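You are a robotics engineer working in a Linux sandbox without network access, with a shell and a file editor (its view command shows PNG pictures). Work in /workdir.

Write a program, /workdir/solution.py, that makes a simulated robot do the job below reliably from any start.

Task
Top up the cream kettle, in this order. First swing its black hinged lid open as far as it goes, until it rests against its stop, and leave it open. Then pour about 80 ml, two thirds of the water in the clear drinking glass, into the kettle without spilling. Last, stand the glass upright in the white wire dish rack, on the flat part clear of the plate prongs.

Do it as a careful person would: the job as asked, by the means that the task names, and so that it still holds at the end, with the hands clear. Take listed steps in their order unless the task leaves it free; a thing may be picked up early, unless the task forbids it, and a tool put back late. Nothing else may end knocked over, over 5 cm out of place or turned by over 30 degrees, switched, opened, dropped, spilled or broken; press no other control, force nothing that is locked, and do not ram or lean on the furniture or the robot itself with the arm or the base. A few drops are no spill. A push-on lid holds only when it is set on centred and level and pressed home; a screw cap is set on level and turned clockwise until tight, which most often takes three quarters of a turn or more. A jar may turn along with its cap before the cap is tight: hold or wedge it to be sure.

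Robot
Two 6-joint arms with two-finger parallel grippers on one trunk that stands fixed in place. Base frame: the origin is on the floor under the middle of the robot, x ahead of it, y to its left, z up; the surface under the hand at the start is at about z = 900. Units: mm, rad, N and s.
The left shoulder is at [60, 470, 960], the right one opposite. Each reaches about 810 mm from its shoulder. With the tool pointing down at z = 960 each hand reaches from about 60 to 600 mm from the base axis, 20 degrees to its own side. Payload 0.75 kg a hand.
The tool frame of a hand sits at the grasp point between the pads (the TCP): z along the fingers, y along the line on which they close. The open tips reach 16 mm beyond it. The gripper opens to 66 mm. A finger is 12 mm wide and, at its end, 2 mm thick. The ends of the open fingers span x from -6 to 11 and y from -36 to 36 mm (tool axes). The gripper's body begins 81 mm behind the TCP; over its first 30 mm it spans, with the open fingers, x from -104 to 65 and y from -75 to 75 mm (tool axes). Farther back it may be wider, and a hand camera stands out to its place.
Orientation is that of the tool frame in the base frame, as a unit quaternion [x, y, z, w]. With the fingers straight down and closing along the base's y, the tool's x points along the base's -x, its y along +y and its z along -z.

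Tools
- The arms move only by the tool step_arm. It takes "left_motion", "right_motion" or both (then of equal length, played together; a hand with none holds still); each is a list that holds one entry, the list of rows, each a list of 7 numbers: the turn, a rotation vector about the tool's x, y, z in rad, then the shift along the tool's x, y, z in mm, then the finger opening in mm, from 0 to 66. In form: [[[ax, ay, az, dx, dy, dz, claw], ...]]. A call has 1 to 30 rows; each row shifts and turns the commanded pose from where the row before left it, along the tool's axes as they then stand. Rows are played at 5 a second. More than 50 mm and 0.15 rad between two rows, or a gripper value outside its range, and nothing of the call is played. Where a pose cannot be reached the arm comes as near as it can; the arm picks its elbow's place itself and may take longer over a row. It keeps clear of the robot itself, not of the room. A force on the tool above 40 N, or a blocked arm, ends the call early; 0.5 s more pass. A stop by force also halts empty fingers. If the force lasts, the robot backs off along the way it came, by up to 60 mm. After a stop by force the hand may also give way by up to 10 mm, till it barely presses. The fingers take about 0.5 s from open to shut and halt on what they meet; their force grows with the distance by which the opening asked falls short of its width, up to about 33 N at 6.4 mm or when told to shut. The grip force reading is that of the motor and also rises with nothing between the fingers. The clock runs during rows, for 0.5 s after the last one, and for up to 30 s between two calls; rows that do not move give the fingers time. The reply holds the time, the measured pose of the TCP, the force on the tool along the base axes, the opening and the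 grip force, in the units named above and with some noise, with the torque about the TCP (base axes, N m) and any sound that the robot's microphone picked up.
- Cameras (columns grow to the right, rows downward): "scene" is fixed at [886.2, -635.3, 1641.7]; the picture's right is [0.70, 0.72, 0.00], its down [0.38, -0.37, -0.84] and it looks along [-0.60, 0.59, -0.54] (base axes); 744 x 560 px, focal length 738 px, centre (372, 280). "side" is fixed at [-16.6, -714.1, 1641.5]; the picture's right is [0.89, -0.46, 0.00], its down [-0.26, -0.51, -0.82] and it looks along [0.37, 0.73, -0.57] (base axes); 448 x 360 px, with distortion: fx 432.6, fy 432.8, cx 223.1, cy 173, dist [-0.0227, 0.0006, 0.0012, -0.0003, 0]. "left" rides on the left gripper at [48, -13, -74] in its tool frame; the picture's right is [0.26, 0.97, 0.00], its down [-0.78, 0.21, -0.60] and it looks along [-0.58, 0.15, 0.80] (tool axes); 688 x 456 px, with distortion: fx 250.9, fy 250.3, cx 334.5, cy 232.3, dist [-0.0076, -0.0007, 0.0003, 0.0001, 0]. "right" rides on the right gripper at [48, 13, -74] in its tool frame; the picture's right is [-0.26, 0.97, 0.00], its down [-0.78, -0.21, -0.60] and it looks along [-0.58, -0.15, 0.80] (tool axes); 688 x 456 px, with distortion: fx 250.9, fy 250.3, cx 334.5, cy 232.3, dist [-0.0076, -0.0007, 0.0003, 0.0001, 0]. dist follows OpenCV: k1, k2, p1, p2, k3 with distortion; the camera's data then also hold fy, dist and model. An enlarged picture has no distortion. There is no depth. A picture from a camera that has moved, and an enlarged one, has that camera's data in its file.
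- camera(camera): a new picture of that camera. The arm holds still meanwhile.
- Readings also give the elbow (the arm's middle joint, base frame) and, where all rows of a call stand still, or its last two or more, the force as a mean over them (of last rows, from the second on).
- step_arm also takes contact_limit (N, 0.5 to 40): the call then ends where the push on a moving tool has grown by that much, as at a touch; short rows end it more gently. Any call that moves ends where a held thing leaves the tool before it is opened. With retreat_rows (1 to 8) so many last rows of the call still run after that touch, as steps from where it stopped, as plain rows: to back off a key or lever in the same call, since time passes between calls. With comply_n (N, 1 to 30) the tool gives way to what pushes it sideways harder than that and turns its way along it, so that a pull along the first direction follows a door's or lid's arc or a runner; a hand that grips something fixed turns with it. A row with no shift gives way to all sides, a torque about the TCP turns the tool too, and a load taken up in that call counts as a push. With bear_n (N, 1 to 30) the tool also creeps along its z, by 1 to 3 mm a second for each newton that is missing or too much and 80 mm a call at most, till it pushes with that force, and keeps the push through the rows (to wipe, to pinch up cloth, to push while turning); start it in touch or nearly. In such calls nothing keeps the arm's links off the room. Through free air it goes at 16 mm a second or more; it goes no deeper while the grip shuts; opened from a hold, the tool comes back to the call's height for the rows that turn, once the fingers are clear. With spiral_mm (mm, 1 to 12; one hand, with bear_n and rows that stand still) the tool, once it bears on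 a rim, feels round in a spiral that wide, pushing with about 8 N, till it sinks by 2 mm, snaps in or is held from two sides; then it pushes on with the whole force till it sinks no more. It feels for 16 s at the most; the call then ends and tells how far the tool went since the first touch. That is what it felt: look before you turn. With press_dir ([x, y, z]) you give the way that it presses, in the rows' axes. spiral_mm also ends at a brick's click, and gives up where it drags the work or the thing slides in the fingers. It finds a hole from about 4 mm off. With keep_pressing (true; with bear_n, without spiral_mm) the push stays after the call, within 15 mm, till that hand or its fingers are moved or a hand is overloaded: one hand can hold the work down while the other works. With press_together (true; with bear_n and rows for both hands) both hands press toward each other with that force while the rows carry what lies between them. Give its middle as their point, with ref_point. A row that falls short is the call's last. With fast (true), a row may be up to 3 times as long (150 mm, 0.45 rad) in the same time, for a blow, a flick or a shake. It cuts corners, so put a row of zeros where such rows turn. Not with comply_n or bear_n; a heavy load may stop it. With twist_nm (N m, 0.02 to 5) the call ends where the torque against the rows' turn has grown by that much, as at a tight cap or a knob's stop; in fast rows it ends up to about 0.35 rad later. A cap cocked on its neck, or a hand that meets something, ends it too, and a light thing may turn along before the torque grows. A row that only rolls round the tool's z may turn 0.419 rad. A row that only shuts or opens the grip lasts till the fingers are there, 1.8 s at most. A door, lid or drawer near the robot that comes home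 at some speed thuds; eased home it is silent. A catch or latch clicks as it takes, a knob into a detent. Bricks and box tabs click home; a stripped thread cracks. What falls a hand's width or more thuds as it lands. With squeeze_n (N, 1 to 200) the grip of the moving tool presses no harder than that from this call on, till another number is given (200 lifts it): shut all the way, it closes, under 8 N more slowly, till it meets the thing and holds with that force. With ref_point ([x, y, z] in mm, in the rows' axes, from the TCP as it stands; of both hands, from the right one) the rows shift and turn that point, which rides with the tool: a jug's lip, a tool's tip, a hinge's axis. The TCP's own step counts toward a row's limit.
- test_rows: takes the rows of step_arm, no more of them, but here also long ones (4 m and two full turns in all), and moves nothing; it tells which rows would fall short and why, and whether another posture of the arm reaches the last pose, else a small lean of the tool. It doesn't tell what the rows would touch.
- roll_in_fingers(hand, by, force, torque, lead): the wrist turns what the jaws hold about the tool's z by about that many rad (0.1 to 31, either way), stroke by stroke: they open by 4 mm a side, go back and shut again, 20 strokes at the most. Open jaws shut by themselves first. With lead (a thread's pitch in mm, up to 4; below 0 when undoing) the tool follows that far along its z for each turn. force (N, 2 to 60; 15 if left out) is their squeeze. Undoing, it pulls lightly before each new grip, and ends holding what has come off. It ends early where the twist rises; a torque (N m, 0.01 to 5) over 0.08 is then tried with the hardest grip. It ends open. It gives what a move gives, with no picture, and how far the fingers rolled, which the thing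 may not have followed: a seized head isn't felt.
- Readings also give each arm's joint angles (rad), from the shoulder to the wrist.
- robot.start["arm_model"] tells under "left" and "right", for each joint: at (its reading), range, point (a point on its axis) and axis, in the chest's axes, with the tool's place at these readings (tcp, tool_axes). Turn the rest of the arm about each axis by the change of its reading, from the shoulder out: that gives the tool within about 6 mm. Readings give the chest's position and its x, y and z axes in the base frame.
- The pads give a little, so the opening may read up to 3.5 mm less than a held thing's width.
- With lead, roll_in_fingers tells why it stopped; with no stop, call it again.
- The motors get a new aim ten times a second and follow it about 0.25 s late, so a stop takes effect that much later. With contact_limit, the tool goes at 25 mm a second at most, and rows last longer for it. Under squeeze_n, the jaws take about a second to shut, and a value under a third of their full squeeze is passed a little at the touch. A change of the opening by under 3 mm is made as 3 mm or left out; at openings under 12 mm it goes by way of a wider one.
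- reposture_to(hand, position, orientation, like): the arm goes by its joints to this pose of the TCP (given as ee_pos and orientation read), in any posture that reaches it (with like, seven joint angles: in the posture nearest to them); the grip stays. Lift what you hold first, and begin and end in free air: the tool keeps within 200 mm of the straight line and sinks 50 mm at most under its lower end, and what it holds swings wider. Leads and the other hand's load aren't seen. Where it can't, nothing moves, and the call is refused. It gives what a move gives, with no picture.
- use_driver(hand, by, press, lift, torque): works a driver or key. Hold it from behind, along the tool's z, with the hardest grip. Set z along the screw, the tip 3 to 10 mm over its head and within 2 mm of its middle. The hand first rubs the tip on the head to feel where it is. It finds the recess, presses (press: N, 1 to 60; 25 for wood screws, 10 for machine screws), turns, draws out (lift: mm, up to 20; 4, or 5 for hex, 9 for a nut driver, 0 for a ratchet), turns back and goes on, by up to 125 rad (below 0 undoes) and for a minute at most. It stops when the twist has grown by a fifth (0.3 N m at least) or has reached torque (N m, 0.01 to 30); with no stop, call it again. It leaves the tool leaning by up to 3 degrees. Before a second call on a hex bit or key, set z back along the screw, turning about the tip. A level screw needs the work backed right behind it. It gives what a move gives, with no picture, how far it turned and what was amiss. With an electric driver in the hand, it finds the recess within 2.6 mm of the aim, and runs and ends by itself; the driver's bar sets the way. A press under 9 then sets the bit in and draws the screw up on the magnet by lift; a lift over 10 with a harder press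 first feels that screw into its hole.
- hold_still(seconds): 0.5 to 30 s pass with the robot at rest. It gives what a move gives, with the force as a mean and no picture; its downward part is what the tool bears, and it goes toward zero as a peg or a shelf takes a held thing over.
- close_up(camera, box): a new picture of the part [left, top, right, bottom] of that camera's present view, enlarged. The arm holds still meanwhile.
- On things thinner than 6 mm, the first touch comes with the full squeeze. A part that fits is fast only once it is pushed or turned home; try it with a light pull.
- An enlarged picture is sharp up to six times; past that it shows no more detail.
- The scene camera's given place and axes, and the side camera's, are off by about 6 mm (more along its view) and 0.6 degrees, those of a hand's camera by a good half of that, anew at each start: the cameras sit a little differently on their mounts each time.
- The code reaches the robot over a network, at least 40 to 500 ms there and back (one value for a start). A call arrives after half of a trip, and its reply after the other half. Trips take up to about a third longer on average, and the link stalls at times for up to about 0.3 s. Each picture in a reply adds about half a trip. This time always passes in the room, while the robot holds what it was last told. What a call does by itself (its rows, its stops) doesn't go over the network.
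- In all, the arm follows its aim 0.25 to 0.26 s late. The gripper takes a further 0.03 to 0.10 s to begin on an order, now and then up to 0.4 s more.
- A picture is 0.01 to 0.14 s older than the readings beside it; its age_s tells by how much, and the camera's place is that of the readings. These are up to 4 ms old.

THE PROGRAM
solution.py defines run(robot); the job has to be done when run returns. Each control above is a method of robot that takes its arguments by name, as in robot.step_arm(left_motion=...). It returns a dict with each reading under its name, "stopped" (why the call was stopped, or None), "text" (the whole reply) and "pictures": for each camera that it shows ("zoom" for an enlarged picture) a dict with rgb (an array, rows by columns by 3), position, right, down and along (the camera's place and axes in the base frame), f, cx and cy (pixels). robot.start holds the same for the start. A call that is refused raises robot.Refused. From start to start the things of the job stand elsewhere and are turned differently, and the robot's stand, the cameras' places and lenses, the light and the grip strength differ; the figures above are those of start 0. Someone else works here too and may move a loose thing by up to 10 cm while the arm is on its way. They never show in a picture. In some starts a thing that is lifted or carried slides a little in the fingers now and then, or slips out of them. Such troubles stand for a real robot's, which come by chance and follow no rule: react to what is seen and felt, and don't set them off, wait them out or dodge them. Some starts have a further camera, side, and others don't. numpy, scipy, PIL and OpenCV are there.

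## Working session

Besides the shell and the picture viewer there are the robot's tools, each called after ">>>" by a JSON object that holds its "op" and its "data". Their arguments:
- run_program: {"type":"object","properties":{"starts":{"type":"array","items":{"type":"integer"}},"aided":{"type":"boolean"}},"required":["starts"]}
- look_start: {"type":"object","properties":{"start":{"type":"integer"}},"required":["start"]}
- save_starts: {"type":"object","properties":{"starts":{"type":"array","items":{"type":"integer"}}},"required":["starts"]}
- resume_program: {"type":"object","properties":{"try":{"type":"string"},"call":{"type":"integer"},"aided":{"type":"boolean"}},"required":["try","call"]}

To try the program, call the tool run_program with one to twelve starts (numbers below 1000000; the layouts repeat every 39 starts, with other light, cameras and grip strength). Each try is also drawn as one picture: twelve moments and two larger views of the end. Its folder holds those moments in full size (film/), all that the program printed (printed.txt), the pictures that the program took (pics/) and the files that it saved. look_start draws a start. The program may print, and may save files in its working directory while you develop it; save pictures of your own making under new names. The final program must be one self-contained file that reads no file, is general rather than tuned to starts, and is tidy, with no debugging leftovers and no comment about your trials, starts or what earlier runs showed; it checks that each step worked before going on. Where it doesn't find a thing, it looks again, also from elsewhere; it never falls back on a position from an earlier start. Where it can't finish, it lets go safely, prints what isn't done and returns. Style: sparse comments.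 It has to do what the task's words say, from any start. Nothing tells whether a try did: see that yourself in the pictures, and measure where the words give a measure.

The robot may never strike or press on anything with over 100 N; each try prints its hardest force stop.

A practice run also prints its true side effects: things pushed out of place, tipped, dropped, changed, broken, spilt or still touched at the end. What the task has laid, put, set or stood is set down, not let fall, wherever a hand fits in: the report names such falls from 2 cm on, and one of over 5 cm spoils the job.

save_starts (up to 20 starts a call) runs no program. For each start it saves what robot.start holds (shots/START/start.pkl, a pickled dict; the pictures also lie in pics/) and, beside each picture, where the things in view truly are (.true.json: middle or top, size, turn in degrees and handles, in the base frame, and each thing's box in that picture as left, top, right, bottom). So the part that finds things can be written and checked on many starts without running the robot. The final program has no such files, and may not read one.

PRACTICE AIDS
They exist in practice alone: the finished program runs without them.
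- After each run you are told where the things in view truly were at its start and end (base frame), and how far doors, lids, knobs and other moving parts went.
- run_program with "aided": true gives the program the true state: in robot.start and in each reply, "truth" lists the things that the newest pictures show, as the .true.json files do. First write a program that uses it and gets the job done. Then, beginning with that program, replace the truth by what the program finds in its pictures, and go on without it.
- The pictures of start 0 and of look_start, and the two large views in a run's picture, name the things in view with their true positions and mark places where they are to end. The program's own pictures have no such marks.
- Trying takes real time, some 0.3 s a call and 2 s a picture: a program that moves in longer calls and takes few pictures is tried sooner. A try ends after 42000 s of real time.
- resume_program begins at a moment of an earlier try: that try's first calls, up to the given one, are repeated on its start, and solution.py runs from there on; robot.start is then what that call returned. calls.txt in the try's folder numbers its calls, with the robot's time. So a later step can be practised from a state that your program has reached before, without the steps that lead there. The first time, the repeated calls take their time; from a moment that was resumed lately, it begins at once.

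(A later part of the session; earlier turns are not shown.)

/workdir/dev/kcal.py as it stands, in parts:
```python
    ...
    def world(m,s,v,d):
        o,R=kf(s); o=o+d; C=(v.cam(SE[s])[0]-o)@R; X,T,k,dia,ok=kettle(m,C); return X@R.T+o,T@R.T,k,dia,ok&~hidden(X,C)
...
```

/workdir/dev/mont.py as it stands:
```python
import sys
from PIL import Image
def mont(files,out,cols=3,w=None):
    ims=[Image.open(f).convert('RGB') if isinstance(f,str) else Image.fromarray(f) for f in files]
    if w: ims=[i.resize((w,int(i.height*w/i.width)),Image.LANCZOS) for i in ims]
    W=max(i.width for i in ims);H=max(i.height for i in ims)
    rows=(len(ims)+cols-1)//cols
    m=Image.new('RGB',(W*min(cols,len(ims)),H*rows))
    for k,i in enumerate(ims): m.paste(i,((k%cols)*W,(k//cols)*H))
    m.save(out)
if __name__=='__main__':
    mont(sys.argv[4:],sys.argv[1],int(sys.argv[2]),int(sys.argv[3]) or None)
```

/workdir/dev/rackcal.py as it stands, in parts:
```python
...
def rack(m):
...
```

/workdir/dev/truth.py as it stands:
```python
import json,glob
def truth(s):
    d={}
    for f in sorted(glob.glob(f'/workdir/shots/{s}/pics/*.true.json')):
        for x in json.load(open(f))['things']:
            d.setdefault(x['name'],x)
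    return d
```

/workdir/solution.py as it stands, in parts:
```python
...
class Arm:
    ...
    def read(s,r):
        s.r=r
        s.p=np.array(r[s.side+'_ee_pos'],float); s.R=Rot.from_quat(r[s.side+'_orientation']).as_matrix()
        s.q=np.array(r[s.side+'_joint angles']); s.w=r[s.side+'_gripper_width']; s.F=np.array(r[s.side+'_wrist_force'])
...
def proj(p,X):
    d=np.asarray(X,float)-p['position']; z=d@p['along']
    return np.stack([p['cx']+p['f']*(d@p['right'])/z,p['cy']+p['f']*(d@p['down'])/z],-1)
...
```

View /workdir/dev/v.png

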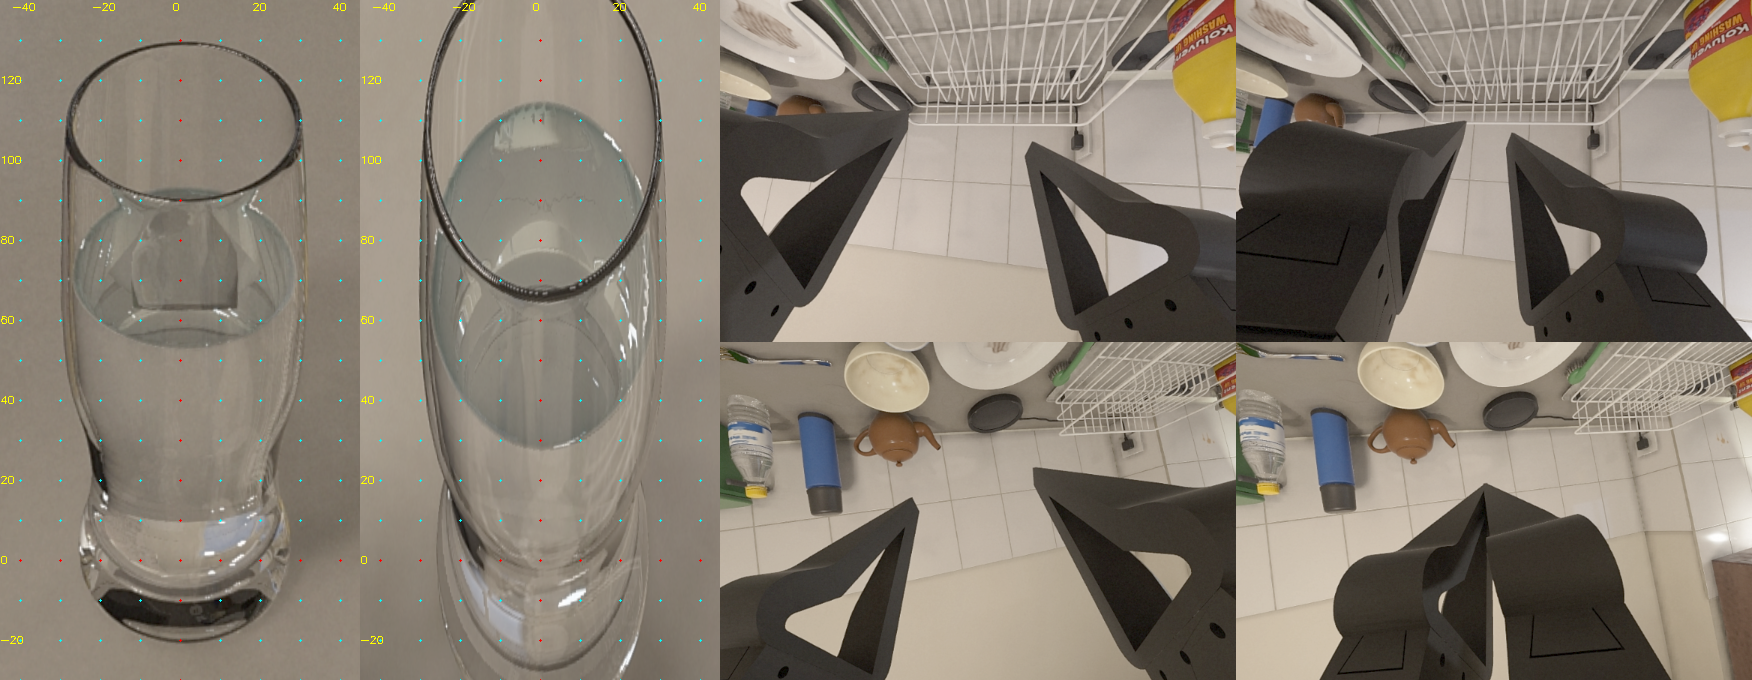

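```bash
mkdir -p /workdir/src; cd /workdir
cat > src/1_core.py <<'E'
"""Top up the kettle: open its lid, pour two thirds of the glass into it, stand the glass in the rack.

Wire models of the kettle, the glass, the rack and the fingers are fitted to the pictures. One filter
keeps their places together with the errors of the arms and cameras. Units are mm, rad and ml.
"""
import itertools

import cv2
import numpy as np
from scipy.ndimage import maximum_filter
from scipy.spatial.transform import Rotation

rad = np.radians
COUNTER = 900.0
EX, EY, EZ = np.eye(3)


class Trouble(Exception):
    """A step could not be finished."""


# ---------------------------------------------------------------- geometry

def norm(v):
    return np.linalg.norm(v, axis=-1)


def unit(v):
    v = np.asarray(v, float)
    return v / np.maximum(norm(v), 1e-9)[..., None]


def wrap(angle):
    return (angle + np.pi) % (2 * np.pi) - np.pi


def vec(*parts):
    return np.stack(np.broadcast_arrays(*parts), -1).astype(float)


def grid(*axes):
    return np.stack(np.meshgrid(*axes, indexing="ij"), -1).reshape(-1, len(axes))


def spin(axis, angle):
    """Poses turned about the x, y or z axis."""
    angle = np.asarray(angle, float)
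    i, j = (axis + 1) % 3, (axis + 2) % 3
    T = np.zeros(angle.shape + (4, 4))
    T[..., axis, axis] = T[..., 3, 3] = 1
    T[..., i, i] = T[..., j, j] = np.cos(angle)
    T[..., j, i] = np.sin(angle)
    T[..., i, j] = -np.sin(angle)
    return T


def shift(t):
    t = np.asarray(t, float)
    T = np.zeros(t.shape[:-1] + (4, 4)) + np.eye(4)
    T[..., :3, 3] = t
    return T


def twist(v):
    """Poses from a rotation vector and a shift."""
    v = np.asarray(v, float)
    T = shift(v[..., 3:])
    T[..., :3, :3] = Rotation.from_rotvec(v[..., :3].reshape(-1, 3)).as_matrix().reshape(T.shape[:-2] + (3, 3))
    return T


def untwist(T):
    turn = Rotation.from_matrix(T[..., :3, :3].reshape(-1, 3, 3)).as_rotvec()
    return np.concatenate([turn.reshape(T.shape[:-2] + (3,)), T[..., :3, 3]], -1)


inv = np.linalg.inv


def place(T, points):
    return points @ np.swapaxes(T[..., :3, :3], -1, -2) + T[..., None, :3, 3]


def aim(point, heading, pitch, roll=0.0):
    """Tool pose with the fingers on a compass heading, pitched down from level."""
    return shift(point) @ spin(2, heading) @ spin(1, np.pi / 2 + np.asarray(pitch)) @ spin(2, roll)


def bearing(v):
    return np.arctan2(v[..., 1], v[..., 0])


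# ---------------------------------------------------------------- arm kinematics

SHOULDER = {"left": np.array([60.0, 470, 960]), "right": np.array([60.0, -470, 960])}
JOINT_SIGN = {"left": np.array([-1, 1, 1, -1, 1, -1]), "right": np.ones(6)}
JOINT_LOW = np.array([-2.9, -1.7, 0.45, -2.8, -1.7, -2.85])
JOINT_HIGH = np.array([2.9, 1.13, 3.0, 2.8, 2.08, 2.85])
UPPER_ARM, FOREARM, HAND, ELBOW_KINK = 306.0, 300.0, 200.0, 0.196


def links(side, q):
    """Elbow, wrist centre and tool pose for joint angles."""
    q = np.moveaxis(q, -1, 0)
    base = shift(SHOULDER[side]) @ spin(2, q[0])
    elbow = base @ spin(1, q[1] + ELBOW_KINK) @ shift(UPPER_ARM * EZ)
    wrist = elbow @ spin(1, q[2] - ELBOW_KINK) @ shift(FOREARM * EZ)
    tool = wrist @ spin(2, q[3]) @ spin(1, q[4]) @ spin(2, q[5]) @ shift(HAND * EZ)
    return elbow[..., :3, 3], wrist[..., :3, 3], tool


def forward(side, q):
    return links(side, q)[2]


def inverse(side, T):
    """Elbow-up joint angles with the forearm rolled as little as possible; out of reach, the elbow is straight."""
    w = T[..., :3, 3] - HAND * T[..., :3, 2] - SHOULDER[side]
    yaw = bearing(w)
    bend = np.arccos(np.clip((norm(w) ** 2 - UPPER_ARM ** 2 - FOREARM ** 2) / (2 * UPPER_ARM * FOREARM), -1, 1))
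    lean = np.arctan2(norm(w[..., :2]), w[..., 2]) - np.arctan2(FOREARM * np.sin(bend), UPPER_ARM + FOREARM * np.cos(bend))
    M = spin(1, -lean - bend) @ spin(2, -yaw) @ T
    roll = np.arctan2(M[..., 1, 2], M[..., 0, 2])
    q = vec(yaw, lean - ELBOW_KINK, bend + ELBOW_KINK, roll, np.arccos(np.clip(M[..., 2, 2], -1, 1)),
            np.arctan2(M[..., 2, 1], -M[..., 2, 0]))
    straight = q[..., 4] < 0.01
    q[..., 3] = np.where(straight, 0, roll)
    q[..., 5] = np.where(straight, np.arctan2(M[..., 1, 0], M[..., 0, 0]), q[..., 5])
    return np.where((abs(q[..., 3]) > np.pi / 2)[..., None], flipped(q), q)


def flipped(q):
    """The other wrist posture for the same tool pose."""
    return wrap(q * [1, 1, 1, 1, -1, 1] + [0, 0, 0, np.pi, 0, np.pi])


def follow(side, path, start=None):
    """Joint angles along tool poses (last axis before the pose), keeping the wrist posture continuous."""
    q = inverse(side, path)
    last = q[..., 0, :] if start is None else start
    for i in range(q.shape[-2]):
        options = np.stack([q[..., i, :], flipped(q[..., i, :])])
        options = last + wrap(options - last)
        gaps = norm(options - last)
        last = q[..., i, :] = np.where((gaps[1] < gaps[0])[..., None], options[1], options[0])
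    return q


def joint_room(q):
    return np.minimum(q - JOINT_LOW, JOINT_HIGH - q).min(-1)


E
cat > src/2_shapes.py <<'E'
# ---------------------------------------------------------------- shapes
# Kettle frame: on the counter under its axis, x toward the handle. Rack frame: flat part at x < 0.

KETTLE_Z = np.array([0, 25, 110, 185, 196.0])
KETTLE_R = np.array([79, 78.5, 69.2, 60.4, 60])
KETTLE_TOP, KETTLE_MOUTH = 196.0, 54.0
HANDLE = np.array([[64, 0, 176], [99, 0, 179], [116, 0, 169], [122, 0, 156], [125, 0, 110], [127.5, 0, 66],
                   [116, 0, 45], [84, 0, 37.0]])
SWITCH = np.array([[70, -85, 22.0]])
HINGE = np.array([61.5, 0, 199])
KNOB = np.array([-13, 0, 222.0])
LID_R, LID_CUT, LID_OPEN = 58.7, -43.5, rad(82)

GLASS_Z = np.array([0, 5, 12, 22, 30, 40, 50, 60, 70, 85, 100, 112.0])
GLASS_R = np.array([24.5, 26, 25, 22.8, 23.5, 26, 28, 29.2, 29.6, 29.6, 29.3, 28.8])
GLASS_H, RIM_R, WALL, GLASS_FLOOR = 112.0, 28.1, 1.8, 12.0

RACK_RAILS = [(157, 207, 126, 6), (155, 205, 77, 4), (151.6, 201.5, 26, 5)]
RACK_WIRES = [-175, -145, -95, -65, -35, -5, 25, 55, 85, 115, 145, 175]
RACK_SPINES = [-87.6, -2.7, 100]
RACK_FLOOR, PRONG_TOP = 27.5, 96.0

BRIGHT_LINE, DARK_LINE, STEP, ANY_STEP = range(4)


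def marks(points, along, kind, width=0.0, bright=0.0):
    """Rows of point, tangent, direction of the brighter side, kind and line width."""
    n = len(points)
    return np.column_stack([points, np.broadcast_to(unit(along), (n, 3)), np.broadcast_to(bright, (n, 3)),
                            np.full(n, kind), np.full(n, width)])


def moved(T, m):
    R = T[:3, :3].T
    return np.column_stack([place(T, m[:, :3]), m[:, 3:6] @ R, m[:, 6:9] @ R, m[:, 9:]])


def line(a, b, n, *style):
    return marks(np.linspace(a, b, n), np.subtract(b, a), *style)


def ring(r, z, angles, kind, width=0.0, outward=0.0, upward=0.0):
    c, s = np.cos(angles), np.sin(angles)
    return marks(vec(r * c, r * s, z), vec(-s, c, 0), kind, width, vec(outward * c, outward * s, upward))


def flanks(eye, r, z, kind, width=0.0):
    """The two outlines of a turned body as seen from the eye."""
    slope = np.gradient(r, z)
    cosine = (r + slope * (eye[2] - z)) / max(norm(eye[:2]), 1)
    sides = []
    for sign in (1, -1):
        a = bearing(eye) + sign * np.arccos(np.clip(cosine, -1, 1))
        c, s = np.cos(a), np.sin(a)
        sides.append(marks(vec(r * c, r * s, z), vec(slope * c, slope * s, 1), kind, width)[abs(cosine) < 0.9])
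    return np.vstack(sides)


def polyline(corners, n):
    t = np.linspace(0, len(corners) - 1, n)
    return vec(*[np.interp(t, range(len(corners)), c) for c in corners.T])


def lid_pose(angle):
    return shift(HINGE) @ spin(1, angle) @ shift(-HINGE)


def kettle_body_marks(eye):
    around = rad(np.arange(0, 360, 6))
    near = around[np.cos(around - bearing(eye)) > 0.15]
    z = np.arange(25, 186, 7.0)
    return np.vstack([ring(78.9, 15.2, near, STEP, upward=1), ring(78.9, 2.6, near, STEP, upward=-1),
                      flanks(eye, np.interp(z, KETTLE_Z, KETTLE_R), z, ANY_STEP),
                      ring(59.4, 191, near[abs(near - np.pi) > 0.8], STEP, upward=-1)])


def handle_marks(eye):
    centre = polyline(HANDLE, 26)[1:-1]
    along = np.gradient(centre, axis=0)
    out = unit(np.cross(along, eye - centre))
    clear = abs((unit(along) * unit(eye - centre)).sum(1)) < 0.85
    return np.vstack([marks(centre + 11.5 * s * out, along, STEP, 0, s * out)[clear] for s in (1, -1)])


def lid_marks(eye, angle):
    T = lid_pose(angle)
    eye = place(inv(T), eye[None])[0]
    around = rad(np.r_[20:140:5, 225:345:5])
    if angle < 0.15:
        return moved(T, ring(LID_R, 198.7, around[np.cos(around - bearing(eye)) < 0.15], STEP, outward=1))
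    return moved(T, np.vstack([ring(LID_R, 199, around, STEP, outward=1),
                               line([LID_CUT, -34, 200], [LID_CUT, 34, 200], 14, STEP, 0, -EX)]))


def glass_marks(eye):
    z = np.arange(36, 108, 3.0)
    around = rad(np.arange(0, 360, 5))
    near = around[np.cos(around - bearing(eye)) > 0.3]
    return np.vstack([ring(RIM_R, GLASS_H - 0.8, around, DARK_LINE, 1.6),
                      flanks(eye, np.interp(z, GLASS_Z, GLASS_R) - 0.6, z, DARK_LINE, 1.2),
                      ring(GLASS_R[0], 0.5, near, ANY_STEP)])


def rack_marks():
    parts = []
    for (a, b, z, d), s in itertools.product(RACK_RAILS, (1, -1)):
        parts += [line([s * a, -180, z], [s * a, 180, z], 20, BRIGHT_LINE, d),
                  line([-130, s * b, z], [130, s * b, z], 14, BRIGHT_LINE, d)]
    for y in RACK_WIRES:
        parts.append(line([-135, y, 26], [135, y, 26], 8, BRIGHT_LINE, 3))
        parts += [line([s * 152, y, 45], [s * 155, y, 112], 3, BRIGHT_LINE, 3) for s in (1, -1)]
        if -100 < y < 120:
            parts.append(line([25, y, 93.6], [75, y, 93.6], 3, BRIGHT_LINE, 3))
    return np.vstack(parts + [line([x, -190, 22], [x, 190, 22], 14, BRIGHT_LINE, 3.5) for x in RACK_SPINES])


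RACK_MARKS = rack_marks()

# One finger in the tool frame, y counted from its pad: tip and root of the inner and the outer edge.
FINGER_EDGES = np.array([[-1.5, 0, 16], [-17, 4, -25], [10.5, 2, 16], [21, 15, -20.0]])
FINGER_HULL = np.array([[-2, 0, 16], [11, 0, 16], [11, 2.5, 16], [-28, 5, -50], [-28, 28, -50], [31, 5, -47],
                        [34, 5, -60], [34, 29, -60], [31, 29, -45], [-25, 5, -76], [-25, 29, -76], [30, 5, -76]])


def both_fingers(points, opening):
    return [(points + [0, opening / 2, 0]) * [1, s, 1] for s in (1, -1)]


def finger_marks(opening):
    parts = []
    for s, (a, b, c, d) in zip((1, -1), both_fingers(FINGER_EDGES, opening)):
        parts += [line(a + (b - a) * 0.04, b, 24, STEP, 0, -s * EY), line(c + (d - c) * 0.08, d, 24, STEP, 0, EX + s * EY)]
    return np.vstack(parts)


def hand_balls(side, opening):
    """The hand as balls (x, y, z, radius) in the tool frame; the first six are the finger ends."""
    tips = [[4, 1, 10, 6], [3, 2, 0, 8], [3, 4, -11, 10]]
    roots = [[x * k, y, z, r] for y, z, r, k in ((9, -24, 11, 9), (14, -40, 13, 14), (16, -56, 14, 17), (16, -70, 14, 14))
             for x in (-1, 1.1)]
    balls = [[x, s * (y + opening / 2), z, r] for part in (tips, roots) for x, y, z, r in part for s in (1, -1)]
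    balls += [[x, y, -90, 18] for x in (-10, 10) for y in (-64, -42, -20, 0, 20, 42, 64)]
    lens = -13 if side == "left" else 13
    balls += [[55, lens, -84, 14], [33, lens, -87, 10], [-12, 0, -112, 32], [-50, 0, -122, 18]]
    balls += [[x, y, z, 22] for x, z in ((-96, -113), (-78, -122)) for y in (-9, 9)]
    return np.array(balls + [[0, 0, z, 36] for z in (-145, -175, -205)], float)


GLASS_BALLS = np.array([[(r - 5) * np.cos(a), (r - 5) * np.sin(a), z, 6]
                        for z, r in ((5, 26), (25, 24), (45, 27), (60, 29.5), (75, 29.6), (90, 29.6), (107, 29))
                        for a in rad(np.arange(0, 360, 45))])


def arm_balls(side, q, opening, load=None):
    """Centres and radii of the balls that cover an arm, and the glass that it holds at the pose `load`."""
    elbow, wrist, tool = links(side, q)
    balls = hand_balls(side, opening)
    if load is not None:
        balls = np.vstack([balls, np.column_stack([place(load, GLASS_BALLS[:, :3]), GLASS_BALLS[:, 3]])])
    t = np.linspace(0, 1, 8)[:, None]
    centres = [place(tool, balls[:, :3]), wrist[..., None, :] + t * (elbow - wrist)[..., None, :],
               elbow[..., None, :] + t[1:6] * (SHOULDER[side] - elbow)[..., None, :]]
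    return np.concatenate(centres, -2), np.r_[balls[:, 3], np.full(13, 38.0)]


def outside(*gaps):
    """Signed distance to a box-like solid from the gaps along its axes."""
    gaps = np.stack(np.broadcast_arrays(*gaps), -1)
    return norm(np.maximum(gaps, 0)) + np.minimum(gaps.max(-1), 0)


def kettle_distance(p):
    x, y, z = np.moveaxis(p, -1, 0)
    body = outside(np.hypot(x, y) - np.interp(z, KETTLE_Z, KETTLE_R), z - KETTLE_TOP - 1)
    spout = outside(np.hypot(x + 62, y) - 20, abs(z - 180) - 17)
    grip = outside(abs(x - 90) - 38, abs(y) - 1, abs(z - 108) - 71) - 11
    return np.minimum(np.minimum(body, spout), np.minimum(grip, norm(p - SWITCH[0]) - 30))


def lid_distance(p, angle, knob=True):
    p = p - HINGE
    c, s = np.cos(angle), np.sin(angle)
    p = vec(c * p[..., 0] - s * p[..., 2], p[..., 1], s * p[..., 0] + c * p[..., 2]) + HINGE
    r = norm(p[..., :2])
    disc = outside(r - LID_R, LID_CUT - p[..., 0], p[..., 2] - np.interp(r, [0, 30, 59], [208, 206, 201]), 194 - p[..., 2])
    return np.minimum(disc, norm(p - KNOB) - 13) if knob else disc


def glass_distance(p):
    return outside(norm(p[..., :2]) - GLASS_R.max(), p[..., 2] - GLASS_H)


def rack_distance(p):
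    x, y, z = np.moveaxis(p, -1, 0)
    fence = outside(abs(outside(abs(x) - 136, abs(y) - 186) - 19) - 5, z - 129)
    prongs = outside(abs(x - 49) - 54, abs(y - 10) - 107, z - PRONG_TOP)
    return np.minimum(np.minimum(fence, prongs), outside(abs(x) - 168, abs(y) - 223, z - RACK_FLOOR))


def glass_cells():
    """The inside of the glass as points of one cubic millimetre times `size` cubed."""
    size = 1.5
    across = np.arange(-30, 30, size) + size / 2
    p = grid(across, across, np.arange(GLASS_FLOOR + size / 2, GLASS_H, size))
    return p[norm(p[:, :2]) < np.interp(p[:, 2], GLASS_Z, GLASS_R) - WALL], size ** 3 / 1000


CELLS, CELL_ML = glass_cells()


def volume_at(level):
    return np.clip((level - CELLS[:, 2]) / 1.5 + 0.5, 0, 1).sum() * CELL_ML


def volume_kept(tilt):
    """What the glass holds when it is tilted that far."""
    down = np.array([np.sin(tilt), 0, -np.cos(tilt)])
    return np.clip((CELLS - [GLASS_R[-1] - WALL, 0, GLASS_H]) @ down / 1.5 + 0.5, 0, 1).sum() * CELL_ML


def tilt_keeping(volume):
    tilts = rad(np.arange(100, 10, -2.0))
    return np.interp(volume, [volume_kept(t) for t in tilts], tilts)


E
cat > src/3_vision.py <<'E'
# ---------------------------------------------------------------- pictures

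def sample(image, u):
    """Image values at pixel positions of any shape."""
    flat = u.reshape(-1, 2).astype(np.float32)
    flat = np.pad(flat, ((0, -len(flat) % 1024), (0, 0))).reshape(-1, 1024, 2)
    values = cv2.remap(image, flat, None, cv2.INTER_LINEAR, borderMode=cv2.BORDER_REPLICATE)
    return values.reshape((-1,) + image.shape[2:])[:u[..., 0].size].reshape(u.shape[:-1] + image.shape[2:])


def camera_pose(picture):
    U, _, V = np.linalg.svd(np.column_stack([picture["right"], picture["down"], picture["along"]]))
    T = shift(picture["position"])
    T[:3, :3] = U @ V
    return T


class View:
    """A picture without distortion, with the joint angles and openings of both arms at its time."""

    def __init__(self, camera, picture, joints, openings):
        self.camera, self.joints, self.openings = camera, joints, openings
        self.told = camera_pose(picture)
        self.f, self.centre = picture["f"], np.array([picture["cx"], picture["cy"]])
        self.rgb = np.ascontiguousarray(picture["rgb"])
        if picture.get("dist") is not None:
            K = np.array([[self.f, 0, self.centre[0]], [0, self.f, self.centre[1]], [0, 0, 1]])
            lens = K.copy()
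            lens[1, 1] = picture.get("fy", self.f)
            self.rgb = cv2.undistort(self.rgb, lens, np.array(picture["dist"], float), None, K)
        self.size = np.array(self.rgb.shape[1::-1])
        grey = self.rgb.astype(np.float32).mean(2)
        self.log = np.log(cv2.GaussianBlur(grey, (0, 0), 0.7) + 0.1 * np.percentile(grey, 75) + 1)
        self.slopes = {}

    def pixels(self, p):
        return self.centre + self.f * p[..., :2] / np.maximum(p[..., 2:], 1)

    def shows(self, p, border=4):
        u = self.pixels(p)
        return (p[..., 2] > 25) & (u > border).all(-1) & (u < self.size - border).all(-1)

    def normals(self, p, along, bright):
        """Pixel positions of marks and their normals, which point to the brighter side."""
        u = self.pixels(p)
        t = unit(self.pixels(p + along) - u)
        n = np.stack([-t[..., 1], t[..., 0]], -1)
        return u, n * np.where(((self.pixels(p + bright) - u) * n).sum(-1) < 0, -1, 1)[..., None]

    def support(self, poses, m, blur):
        """How well marks lie on lines and edges, for many poses in the camera's frame."""
        if blur not in self.slopes:
            gy, gx = np.gradient(cv2.GaussianBlur(self.log, (0, 0), blur) * blur)
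            (hxy, hxx), hyy = np.gradient(gx * blur), np.gradient(gy * blur)[0]
            self.slopes[blur] = np.dstack([gx, gy]), np.dstack([hxx, hxy, hyy])
        scores, kind = [], m[:, 9]
        for T in np.array_split(poses, 1 + len(poses) * len(m) // 200000):
            R = np.swapaxes(T[:, :3, :3], 1, 2)
            p = place(T, m[:, :3])
            u, n = self.normals(p, m[:, 3:6] @ R, m[:, 6:9] @ R)
            step = (sample(self.slopes[blur][0], u) * n).sum(-1)
            bend = (sample(self.slopes[blur][1], u) * vec(n[..., 0] ** 2, 2 * n[..., 0] * n[..., 1], n[..., 1] ** 2)).sum(-1)
            response = np.choose(kind.astype(int), [-bend / 0.04, bend / 0.02, step / 0.12, abs(step) / 0.08])
            scores.append((np.tanh(response) * self.shows(p)).mean(1))
        return np.concatenate(scores)

    def match(self, m, reach):
        """For marks in the camera's frame: the best fitting pixel within reach, the normal, and a weight."""
        u, n = self.normals(m[:, :3], m[:, 3:6], m[:, 6:9])
        t = np.stack([n[:, 1], -n[:, 0]], -1)[:, None]
        half = m[:, 10:] * self.f / np.maximum(m[:, 2:3], 1) / 2
        s = np.arange(-reach, reach + 0.1, 0.5)

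        def profile(offset):
            at = u[:, None] + (s + offset)[..., None] * n[:, None]
            return sample(self.log, np.stack([at - 1.5 * t, at, at + 1.5 * t])).mean(0)

        middle = (profile(0.4 * half) + profile(-0.4 * half)) / 2
        a, b = profile(half + 1.3), profile(-half - 1.3)
        high, low = np.maximum(a, b), np.minimum(a, b)
        response = np.choose(m[:, 9:10].astype(int), [middle - 0.7 * high - 0.3 * low, 0.7 * low + 0.3 * high - middle,
                                                      a - b, high - low])
        best = (np.minimum(response, 0.2 + 0.2 * response) * np.exp(-0.5 * (s / reach) ** 2)).argmax(1)
        best, rows = np.clip(best, 1, len(s) - 2), np.arange(len(m))
        before, peak, after = (response[rows, best + k] for k in (-1, 0, 1))
        offset = s[best] + 0.5 * np.clip(0.5 * (before - after) / np.minimum(before - 2 * peak + after, -1e-6), -1, 1)
        return u + offset[:, None] * n, n, np.clip((peak - 0.025) / 0.08, 0, 1)


# ---------------------------------------------------------------- what is known of the room and the robot

SPREADS = {"left": np.r_[rad([0.9, 0.5, 0.5, 3, 1.6, 2.3]), 5, 5, 4], "left lens": np.r_[rad([0.35] * 3), 4, 4, 4],
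           "scene": np.r_[rad([0.5] * 3), 6, 6, 10], "jitter": np.r_[rad([0.08] * 3), 0.4, 0.4, 0.4],
           "kettle": np.array([15, 15, rad(10)]), "lid": np.array([1e-4]), "glass": np.array([15.0, 15]),
           "rack": np.array([15, 15, rad(2)]), "held": np.r_[rad([0.7, 2, 0.01]), 1.5, 0.5, 2]}
SPREADS.update({"right": SPREADS["left"], "right lens": SPREADS["left lens"], "side": SPREADS["scene"]})
SLOT = {name: slice(end - len(SPREADS[name]), end)
        for name, end in zip(SPREADS, np.cumsum([len(s) for s in SPREADS.values()]))}
ROUGHNESS = {"kettle": 0.7, "lid": 1.0, "glass": 0.4, "held": 0.4, "rack": 0.3, "fingers": 0.2}


class World:
    """Mean and covariance of the arms' and cameras' errors and of the things' places."""

    def __init__(self):
        spread = np.concatenate(list(SPREADS.values()))
        self.x, self.P = np.zeros(len(spread)), np.diag(spread ** 2)
        self.known = set()
        self.grip = None  # pose of the glass in the left tool frame as it was grasped

    def __getitem__(self, name):
        return self.x[SLOT[name]]

    def copy(self):
        other = World()
        other.x, other.P, other.known, other.grip = self.x.copy(), self.P.copy(), set(self.known), self.grip
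        return other

    def adopt(self, other):
        self.x, self.P, self.known = other.x, other.P, other.known

    def reset(self, name, value=0.0, spread=None):
        k = SLOT[name]
        self.x[k], self.P[k], self.P[:, k] = value, 0, 0
        self.P[k, k] = np.diag(np.square(SPREADS[name] if spread is None else spread))
        self.known.add(name)

    def loosen(self, name, spread):
        self.P[SLOT[name], SLOT[name]] += np.diag(np.square(spread))

    def tool(self, side, q, x=None):
        """True tool pose at these joint readings."""
        e = (self.x if x is None else x)[..., SLOT[side]]
        return shift(e[..., 6:]) @ forward(side, q + e[..., :6])

    def load(self, x=None):
        """Pose of the held glass in the tool frame; it shifts about the point where it is gripped."""
        if self.grip is None:
            return None
        centre = shift(inv(self.grip)[2, 3] * EZ)
        return self.grip @ centre @ twist((self.x if x is None else x)[..., SLOT["held"]]) @ inv(centre)

    def pose(self, name, view=None, x=None):
        x = self.x if x is None else x
        if name == "fingers":
            return self.tool(view.camera, view.joints[view.camera], x)
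        if name == "held":
            return self.tool("left", view.joints["left"], x) @ self.load(x)
        if name == "lid":
            return self.pose("kettle", view, x) @ lid_pose(x[..., SLOT["lid"]][..., 0])
        v = x[..., SLOT[name]]
        return shift(vec(v[..., 0], v[..., 1], COUNTER)) @ spin(2, v[..., 2] if v.shape[-1] > 2 else 0)

    def eye(self, view, x=None):
        """True pose of the camera."""
        x = self.x if x is None else x
        side = view.camera
        if side not in SHOULDER:
            return view.told @ twist(x[..., SLOT[side]])
        q = view.joints[side]
        return self.tool(side, q, x) @ inv(forward(side, q)) @ view.told @ twist(x[..., SLOT[side + " lens"]])

    def relative(self, view, names, x):
        """Poses of things in the camera's frame."""
        eye = inv(self.eye(view, x))
        shaken = twist(x[..., SLOT["jitter"]]) @ eye
        on_hand = {"fingers"} | ({"held"} if view.camera == "left" else set())
        return np.stack([(eye if name in on_hand else shaken) @ self.pose(name, view, x) for name in names], -3)

    def hidden(self, view, points, name):
        """Which points are behind the kettle, an arm or the camera's own fingers."""
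        camera = self.eye(view)
        eye = camera[:3, 3]
        rays, length = unit(eye - points), norm(eye - points)
        hidden = np.zeros(len(points), bool)
        if "kettle" in self.known:
            steps = np.arange(6, 600, 7.0)
            p = place(inv(self.pose("kettle")), points[:, None] + steps[:, None] * rays[:, None])
            inside = (norm(p[..., :2]) < np.interp(p[..., 2], KETTLE_Z, KETTLE_R) - 2) & (p[..., 2] < KETTLE_TOP)
            if name != "lid":
                inside |= lid_distance(p, self["lid"][0]) < (0 if name == "kettle" else 3)
            hidden |= (inside & (steps < length[:, None])).any(1)
        for side in SHOULDER:
            if side == view.camera:
                hidden |= self.behind_fingers(view, camera, points)
                continue
            centres, radii = arm_balls(side, view.joints[side] + self[side][:6], view.openings[side])
            offset = centres + self[side][6:] - points[:, None]
            depth = (offset * rays[:, None]).sum(-1)
            hidden |= ((depth > 0) & (depth < length[:, None]) & (norm(offset) ** 2 - depth ** 2 < radii ** 2)).any(1)
        return hidden

    def behind_fingers(self, view, camera, points):
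        mask = np.zeros(view.log.shape, np.uint8)
        T = inv(camera) @ self.pose("fingers", view)
        for hull in both_fingers(FINGER_HULL, view.openings[view.camera]):
            p = place(T, np.linspace(hull[:, None], hull[None], 8).reshape(-1, 3))
            cv2.fillConvexPoly(mask, cv2.convexHull(view.pixels(p[p[:, 2] > 4]).astype(np.int32)), 1)
        return sample(cv2.dilate(mask, np.ones((9, 9), np.uint8)), view.pixels(place(inv(camera), points))) > 0

    def visible_marks(self, view, name):
        """The marks of a thing that this picture should show, in the thing's own frame."""
        T, camera = self.pose(name, view), self.eye(view)
        eye = (inv(T) @ camera)[:3, 3]
        if name == "fingers":
            return finger_marks(view.openings[view.camera])
        if name == "rack":
            m = RACK_MARKS
        elif name == "kettle":
            m = np.vstack([kettle_body_marks(eye), handle_marks(eye)])
        elif name == "lid":
            m = lid_marks(eye, self["lid"][0] > 0.15)
        else:
            m = glass_marks(eye)
        m = m[view.shows(place(inv(camera) @ T, m[:, :3]))]
        return m[~self.hidden(view, place(T, m[:, :3]), name)] if len(m) else m

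    def fitted(self, view, names, tries=6):
        """A copy that has taken in the picture, with the share of each thing's marks that lie on their edges."""
        result = self.copy()
        result.reset("jitter")
        fit = Fit(result, view, names)
        if not fit.names:
            return result, {}
        best = max((fit.refine(z, reach) for z, reach in fit.guesses(tries)), key=lambda r: r[0])
        _, z, shares, information = fit.refine(best[1], 3)
        result.x = fit.x + fit.L @ z
        result.P = fit.L @ inv(information) @ fit.L.T
        return result, shares


class Fit:
    """Fits things to one picture; z counts in standard deviations from what was known before."""

    def __init__(self, world, view, names):
        self.world, self.view, self.wanted = world, view, names
        self.x = world.x.copy()
        values, axes = np.linalg.eigh(world.P / np.outer(*[np.sqrt(np.diag(world.P))] * 2))
        self.L = np.sqrt(np.diag(world.P))[:, None] * axes * np.sqrt(np.maximum(values, 1e-12))
        self.linearise(np.zeros(len(self.x)))

    def linearise(self, z):
        self.world.x = x = self.x + self.L @ z
        seen = {name: self.world.visible_marks(self.view, name) for name in self.wanted}
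        self.names = [name for name in self.wanted if len(seen[name]) >= 12]
        self.marks = [seen[name] for name in self.names]
        if self.names:
            T = self.world.relative(self.view, self.names, np.vstack([x, x + 1e-3 * self.L.T]))
            turn = untwist(T[1:] @ inv(T[0]))[..., :3]
            self.J = np.concatenate([turn, T[1:, :, :3, 3] - T[0, :, :3, 3]], -1).transpose(1, 2, 0) / 1e-3

    def seen(self, z):
        """All marks in the camera's frame, and how their pixels move with z."""
        poses = self.world.relative(self.view, self.names, self.x + self.L @ z)
        parts, slopes = [moved(T, m) for T, m in zip(poses, self.marks)], []
        for T, m, J in zip(poses, parts, self.J):
            p = m[:, :3]
            dp = np.cross(J[:3].T, (p - T[:3, 3])[:, None]) + J[3:].T
            depth = np.maximum(p[:, 2], 25)[:, None, None]
            slopes.append(self.view.f / depth * (dp[..., :2] - dp[..., 2:] * p[:, None, :2] / depth))
        return np.vstack(parts), np.vstack(slopes)

    def guesses(self, count):
        """Starting points from a coarse search along the least certain directions."""
        zero = np.zeros(len(self.x))
        _, G = self.seen(zero)
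        _, size, axes = np.linalg.svd(G.transpose(0, 2, 1).reshape(-1, len(zero)) / np.sqrt(len(G)), full_matrices=False)
        size = size[:4][size[:4] > 1.5]
        if not len(size):
            return [(zero, 5)]
        step = 3.0
        while np.prod(2 * np.ceil(2.8 * size / step) + 1) > 12000:
            step *= 1.15
        ranges = [np.arange(-np.ceil(2.8 * s / step), np.ceil(2.8 * s / step) + 1) * step / s for s in size]
        z = grid(*ranges) @ axes[:len(size)]
        poses = self.world.relative(self.view, self.names, self.x + z @ self.L.T)
        thin = 1 + len(G) // 220
        score = sum(self.view.support(poses[:, k], m[::thin], round(0.5 * step, 1)) * len(m) / len(G)
                    for k, m in enumerate(self.marks)) - 0.002 * norm(z) ** 2
        return [(z[i], 1.5 * step) for i in peaks(score.reshape([len(r) for r in ranges]), count)] + [(zero, 8)]

    def refine(self, z, reach):
        names = self.names
        self.linearise(z)
        if not self.names:
            self.linearise(0 * z)
            return -np.inf, 0 * z, dict.fromkeys(names, 0.0), np.eye(len(z))
        owner = np.repeat(np.arange(len(self.names)), [len(m) for m in self.marks])
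        rough = np.array([ROUGHNESS[name] for name in self.names])[owner]
        for reach in np.geomspace(reach, 3, 6 if reach > 3 else 3):
            m, G = self.seen(z)
            sigma = np.hypot(0.5, rough * self.view.f / np.maximum(m[:, 2], 25))
            found, n, weight = self.view.match(m, np.ceil(max(reach, 2 * np.median(sigma))))
            weight = weight * self.view.shows(m[:, :3])
            A = (G * n[:, None]).sum(-1)
            gap = ((found - self.view.pixels(m[:, :3])) * n).sum(1) + A @ z
            for scale in (reach / 2, reach / 3, reach / 4):
                w = weight / (1 + ((gap - A @ z) / np.maximum(scale, sigma)) ** 2) ** 2 / (2 * sigma) ** 2
                information = np.eye(len(z)) + (A.T * w) @ A
                z = np.linalg.solve(information, (A.T * w) @ gap)
        good = weight * np.exp(-0.5 * ((gap - A @ z) / (1.2 * sigma)) ** 2)
        shares = {name: good[owner == k].mean() for k, name in enumerate(self.names)}
        return (good - 0.2).sum() - 0.5 * z @ z, z, shares, information


def peaks(score, count):
    """Flat indices of the highest local maxima."""
    top = np.flatnonzero(score == maximum_filter(score, 3))
    return top[np.argsort(-score.flat[top])[:count]]


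E
python3 - <<'E'
import re
s=open('/workdir/src/2_shapes.py').read()
a=s.index('def lid_marks'); b=s.index('def glass_marks')
s=s[:a]+'''def lid_marks(eye, raised):
    around = rad(np.r_[20:140:5, 225:345:5])
    if not raised:
        return ring(LID_R, 198.7, around[np.cos(around - bearing(eye)) < 0.15], STEP, outward=1)
    return np.vstack([ring(LID_R, 199, around, STEP, outward=1),
                      line([LID_CUT, -34, 200], [LID_CUT, 34, 200], 14, STEP, 0, -EX)])


'''+s[b:]
open('/workdir/src/2_shapes.py','w').write(s)
E
cat > dev/S.py <<'E'
import glob,pickle,json,time,sys
sys.path.insert(0,'/workdir/dev')
for _f in sorted(glob.glob('/workdir/src/*.py')): exec(compile(open(_f).read(),_f,'exec'))
from truth import truth
from mont import mont
np.set_printoptions(precision=2,suppress=True,linewidth=170)
def myq(side,r): return np.array(r[side+'_joint angles'])[[0,1,3,4,5,6]]*JOINT_SIGN[side]
def sview(st,cam,pic=None): return View(cam,pic or st['pictures'][cam],{s:myq(s,st) for s in SHOULDER},{s:st[s+'_gripper_width'] for s in SHOULDER})
def start(s): return pickle.load(open(f'/workdir/shots/{s}/start.pkl','rb'))
def loadpic(f):
    p=json.load(open(f+'.json')); p['rgb']=cv2.imread(f+'.png')[:,:,::-1].copy(); return p
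def overlay(w,v,names,k=1,gamma=.75):
    im=cv2.resize((255*(v.rgb/255)**gamma).astype(np.uint8),None,fx=k,fy=k,interpolation=cv2.INTER_CUBIC)
    for n in names:
        m=w.visible_marks(v,n); T=w.relative(v,[n],w.x)[0]
        for u in (v.pixels(place(T,m[:,:3]))+.5)*k-.5:
            if abs(u).max()<5000: cv2.circle(im,(int(round(u[0])),int(round(u[1]))),1,(255,0,0) if n!='lid' else (0,255,0),-1)
    return im
def trueworld(s):
    t=truth(s); a=rad(t['kettle']['yaw']); c=np.array(t['kettle lid']['centre'][:2])-3*np.array([np.cos(a),np.sin(a)])
    r=t['rack']['top'] if 'rack' in t else [595,t['mug']['centre'][1]+635,0]
    return dict(kettle=np.r_[c,a],glass=np.array(t['drinking glass']['centre'][:2]),rack=np.array([r[0]+83,r[1],0]))
E
cat > dev/fingercal.py <<'E'
from S import *
from scipy.optimize import least_squares
import S
log,pics=pickle.load(open('runs/005_start7/log.pkl','rb'))
items=[]
for s in range(39):
    st=start(s)
    for side in SHOULDER: items.append(((s,side),sview(st,side)))
for (side,w,_,pic),lg in zip(pics[2:],log[4:]):
    items.append(((7,side),sview(lg[3],side,pic)))
keys=sorted(set(k for k,v in items)); lens={k:np.zeros(6) for k in keys}
for it in range(3):
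    data=[]
    for k,v in items:
        w=World(); w2,sh=w.fitted(v,['fingers'],3)
        if sh.get('fingers',0)<(.25 if it==0 else .5): continue
        lens[k]=w2[k[1]+' lens'].copy()
        m=moved(w2.relative(v,['fingers'],w2.x)[0],finger_marks(v.openings[v.camera])); data.append((k,v)+v.match(m,6 if it==0 else 3)+(inv(v.told)@forward(v.camera,v.joints[v.camera]),sh['fingers']))
    ks=sorted(set(d[0] for d in data)); E0=FINGER_EDGES.copy()
    def res(p):
        FINGER_EDGES[:,:2]=p[:8].reshape(4,2); l=p[8:].reshape(-1,3); o=[]
        for k,v,q,n,wt,T,_ in data:
            o.append(((v.pixels(place(T,finger_marks(v.openings[v.camera])[:,:3])-l[ks.index(k)])-q)*n).sum(1)*wt)
        return np.concatenate(o+[p[8:]/3.5*2,(p[:8]-E0[:,:2].ravel())/5])
    r=least_squares(res,np.r_[E0[:,:2].ravel(),np.ravel([lens[k][3:] for k in ks])],loss='soft_l1',f_scale=.5,max_nfev=4); res(r.x); l=r.x[8:].reshape(-1,3)
    print(len(data),np.mean([d[-1] for d in data]).round(2),FINGER_EDGES.tolist(),l.mean(0),l.std(0))
for s in (7,12,14):
    for side in SHOULDER:
        if (s,side) in ks: v=sview(start(s),side); print(s,side,(inv(forward(side,v.joints[side]))@v.told)[:3,:3]@l[ks.index((s,side))])
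ims=[]
for k,v in items[0:4]+items[-6:-4]:
    w2,sh=World().fitted(v,['fingers'],3); im=overlay(w2,v,['fingers']); g=grid(np.arange(0,688,8),np.arange(0,456,8)); cam=w2.eye(v)
    h=w2.behind_fingers(v,cam,place(cam,np.c_[(g-v.centre)/v.f*300,np.full(len(g),300)]))
    for u in g[h]: im[u[1],u[0]]=(0,255,255)
    ims.append(im)
mont(ims,'dev/v.png',3,560)
E
time python3 dev/fingercal.py
```

```text
90 0.63 [[-1.5, 0.0, 16.0], [-17.0, 4.0, -25.0], [10.5, 2.0, 16.0], [21.0, 15.0, -20.0]] [ 0.13 -5.12  5.55] [2.08 2.35 3.47]
87 0.63 [[-1.5, 0.0, 16.0], [-17.0, 4.0, -25.0], [10.5, 2.0, 16.0], [21.0, 15.0, -20.0]] [ 0.14 -5.12  5.59] [2.09 2.36 3.47]
87 0.63 [[-1.5, 0.0, 16.0], [-17.0, 4.0, -25.0], [10.5, 2.0, 16.0], [21.0, 15.0, -20.0]] [ 0.14 -5.12  5.59] [2.09 2.36 3.47]
7 left [-1.79  2.59  6.81]
7 right [ 2.92 -0.95  5.14]
12 left [0.99 0.8  8.39]
12 right [5.87 3.51 3.45]
14 left [ 6.5  -2.38  1.74]
14 right [-1.04  1.73  4.05]
real	2m21.680s
user	2m21.978s
sys	0m5.779s
```

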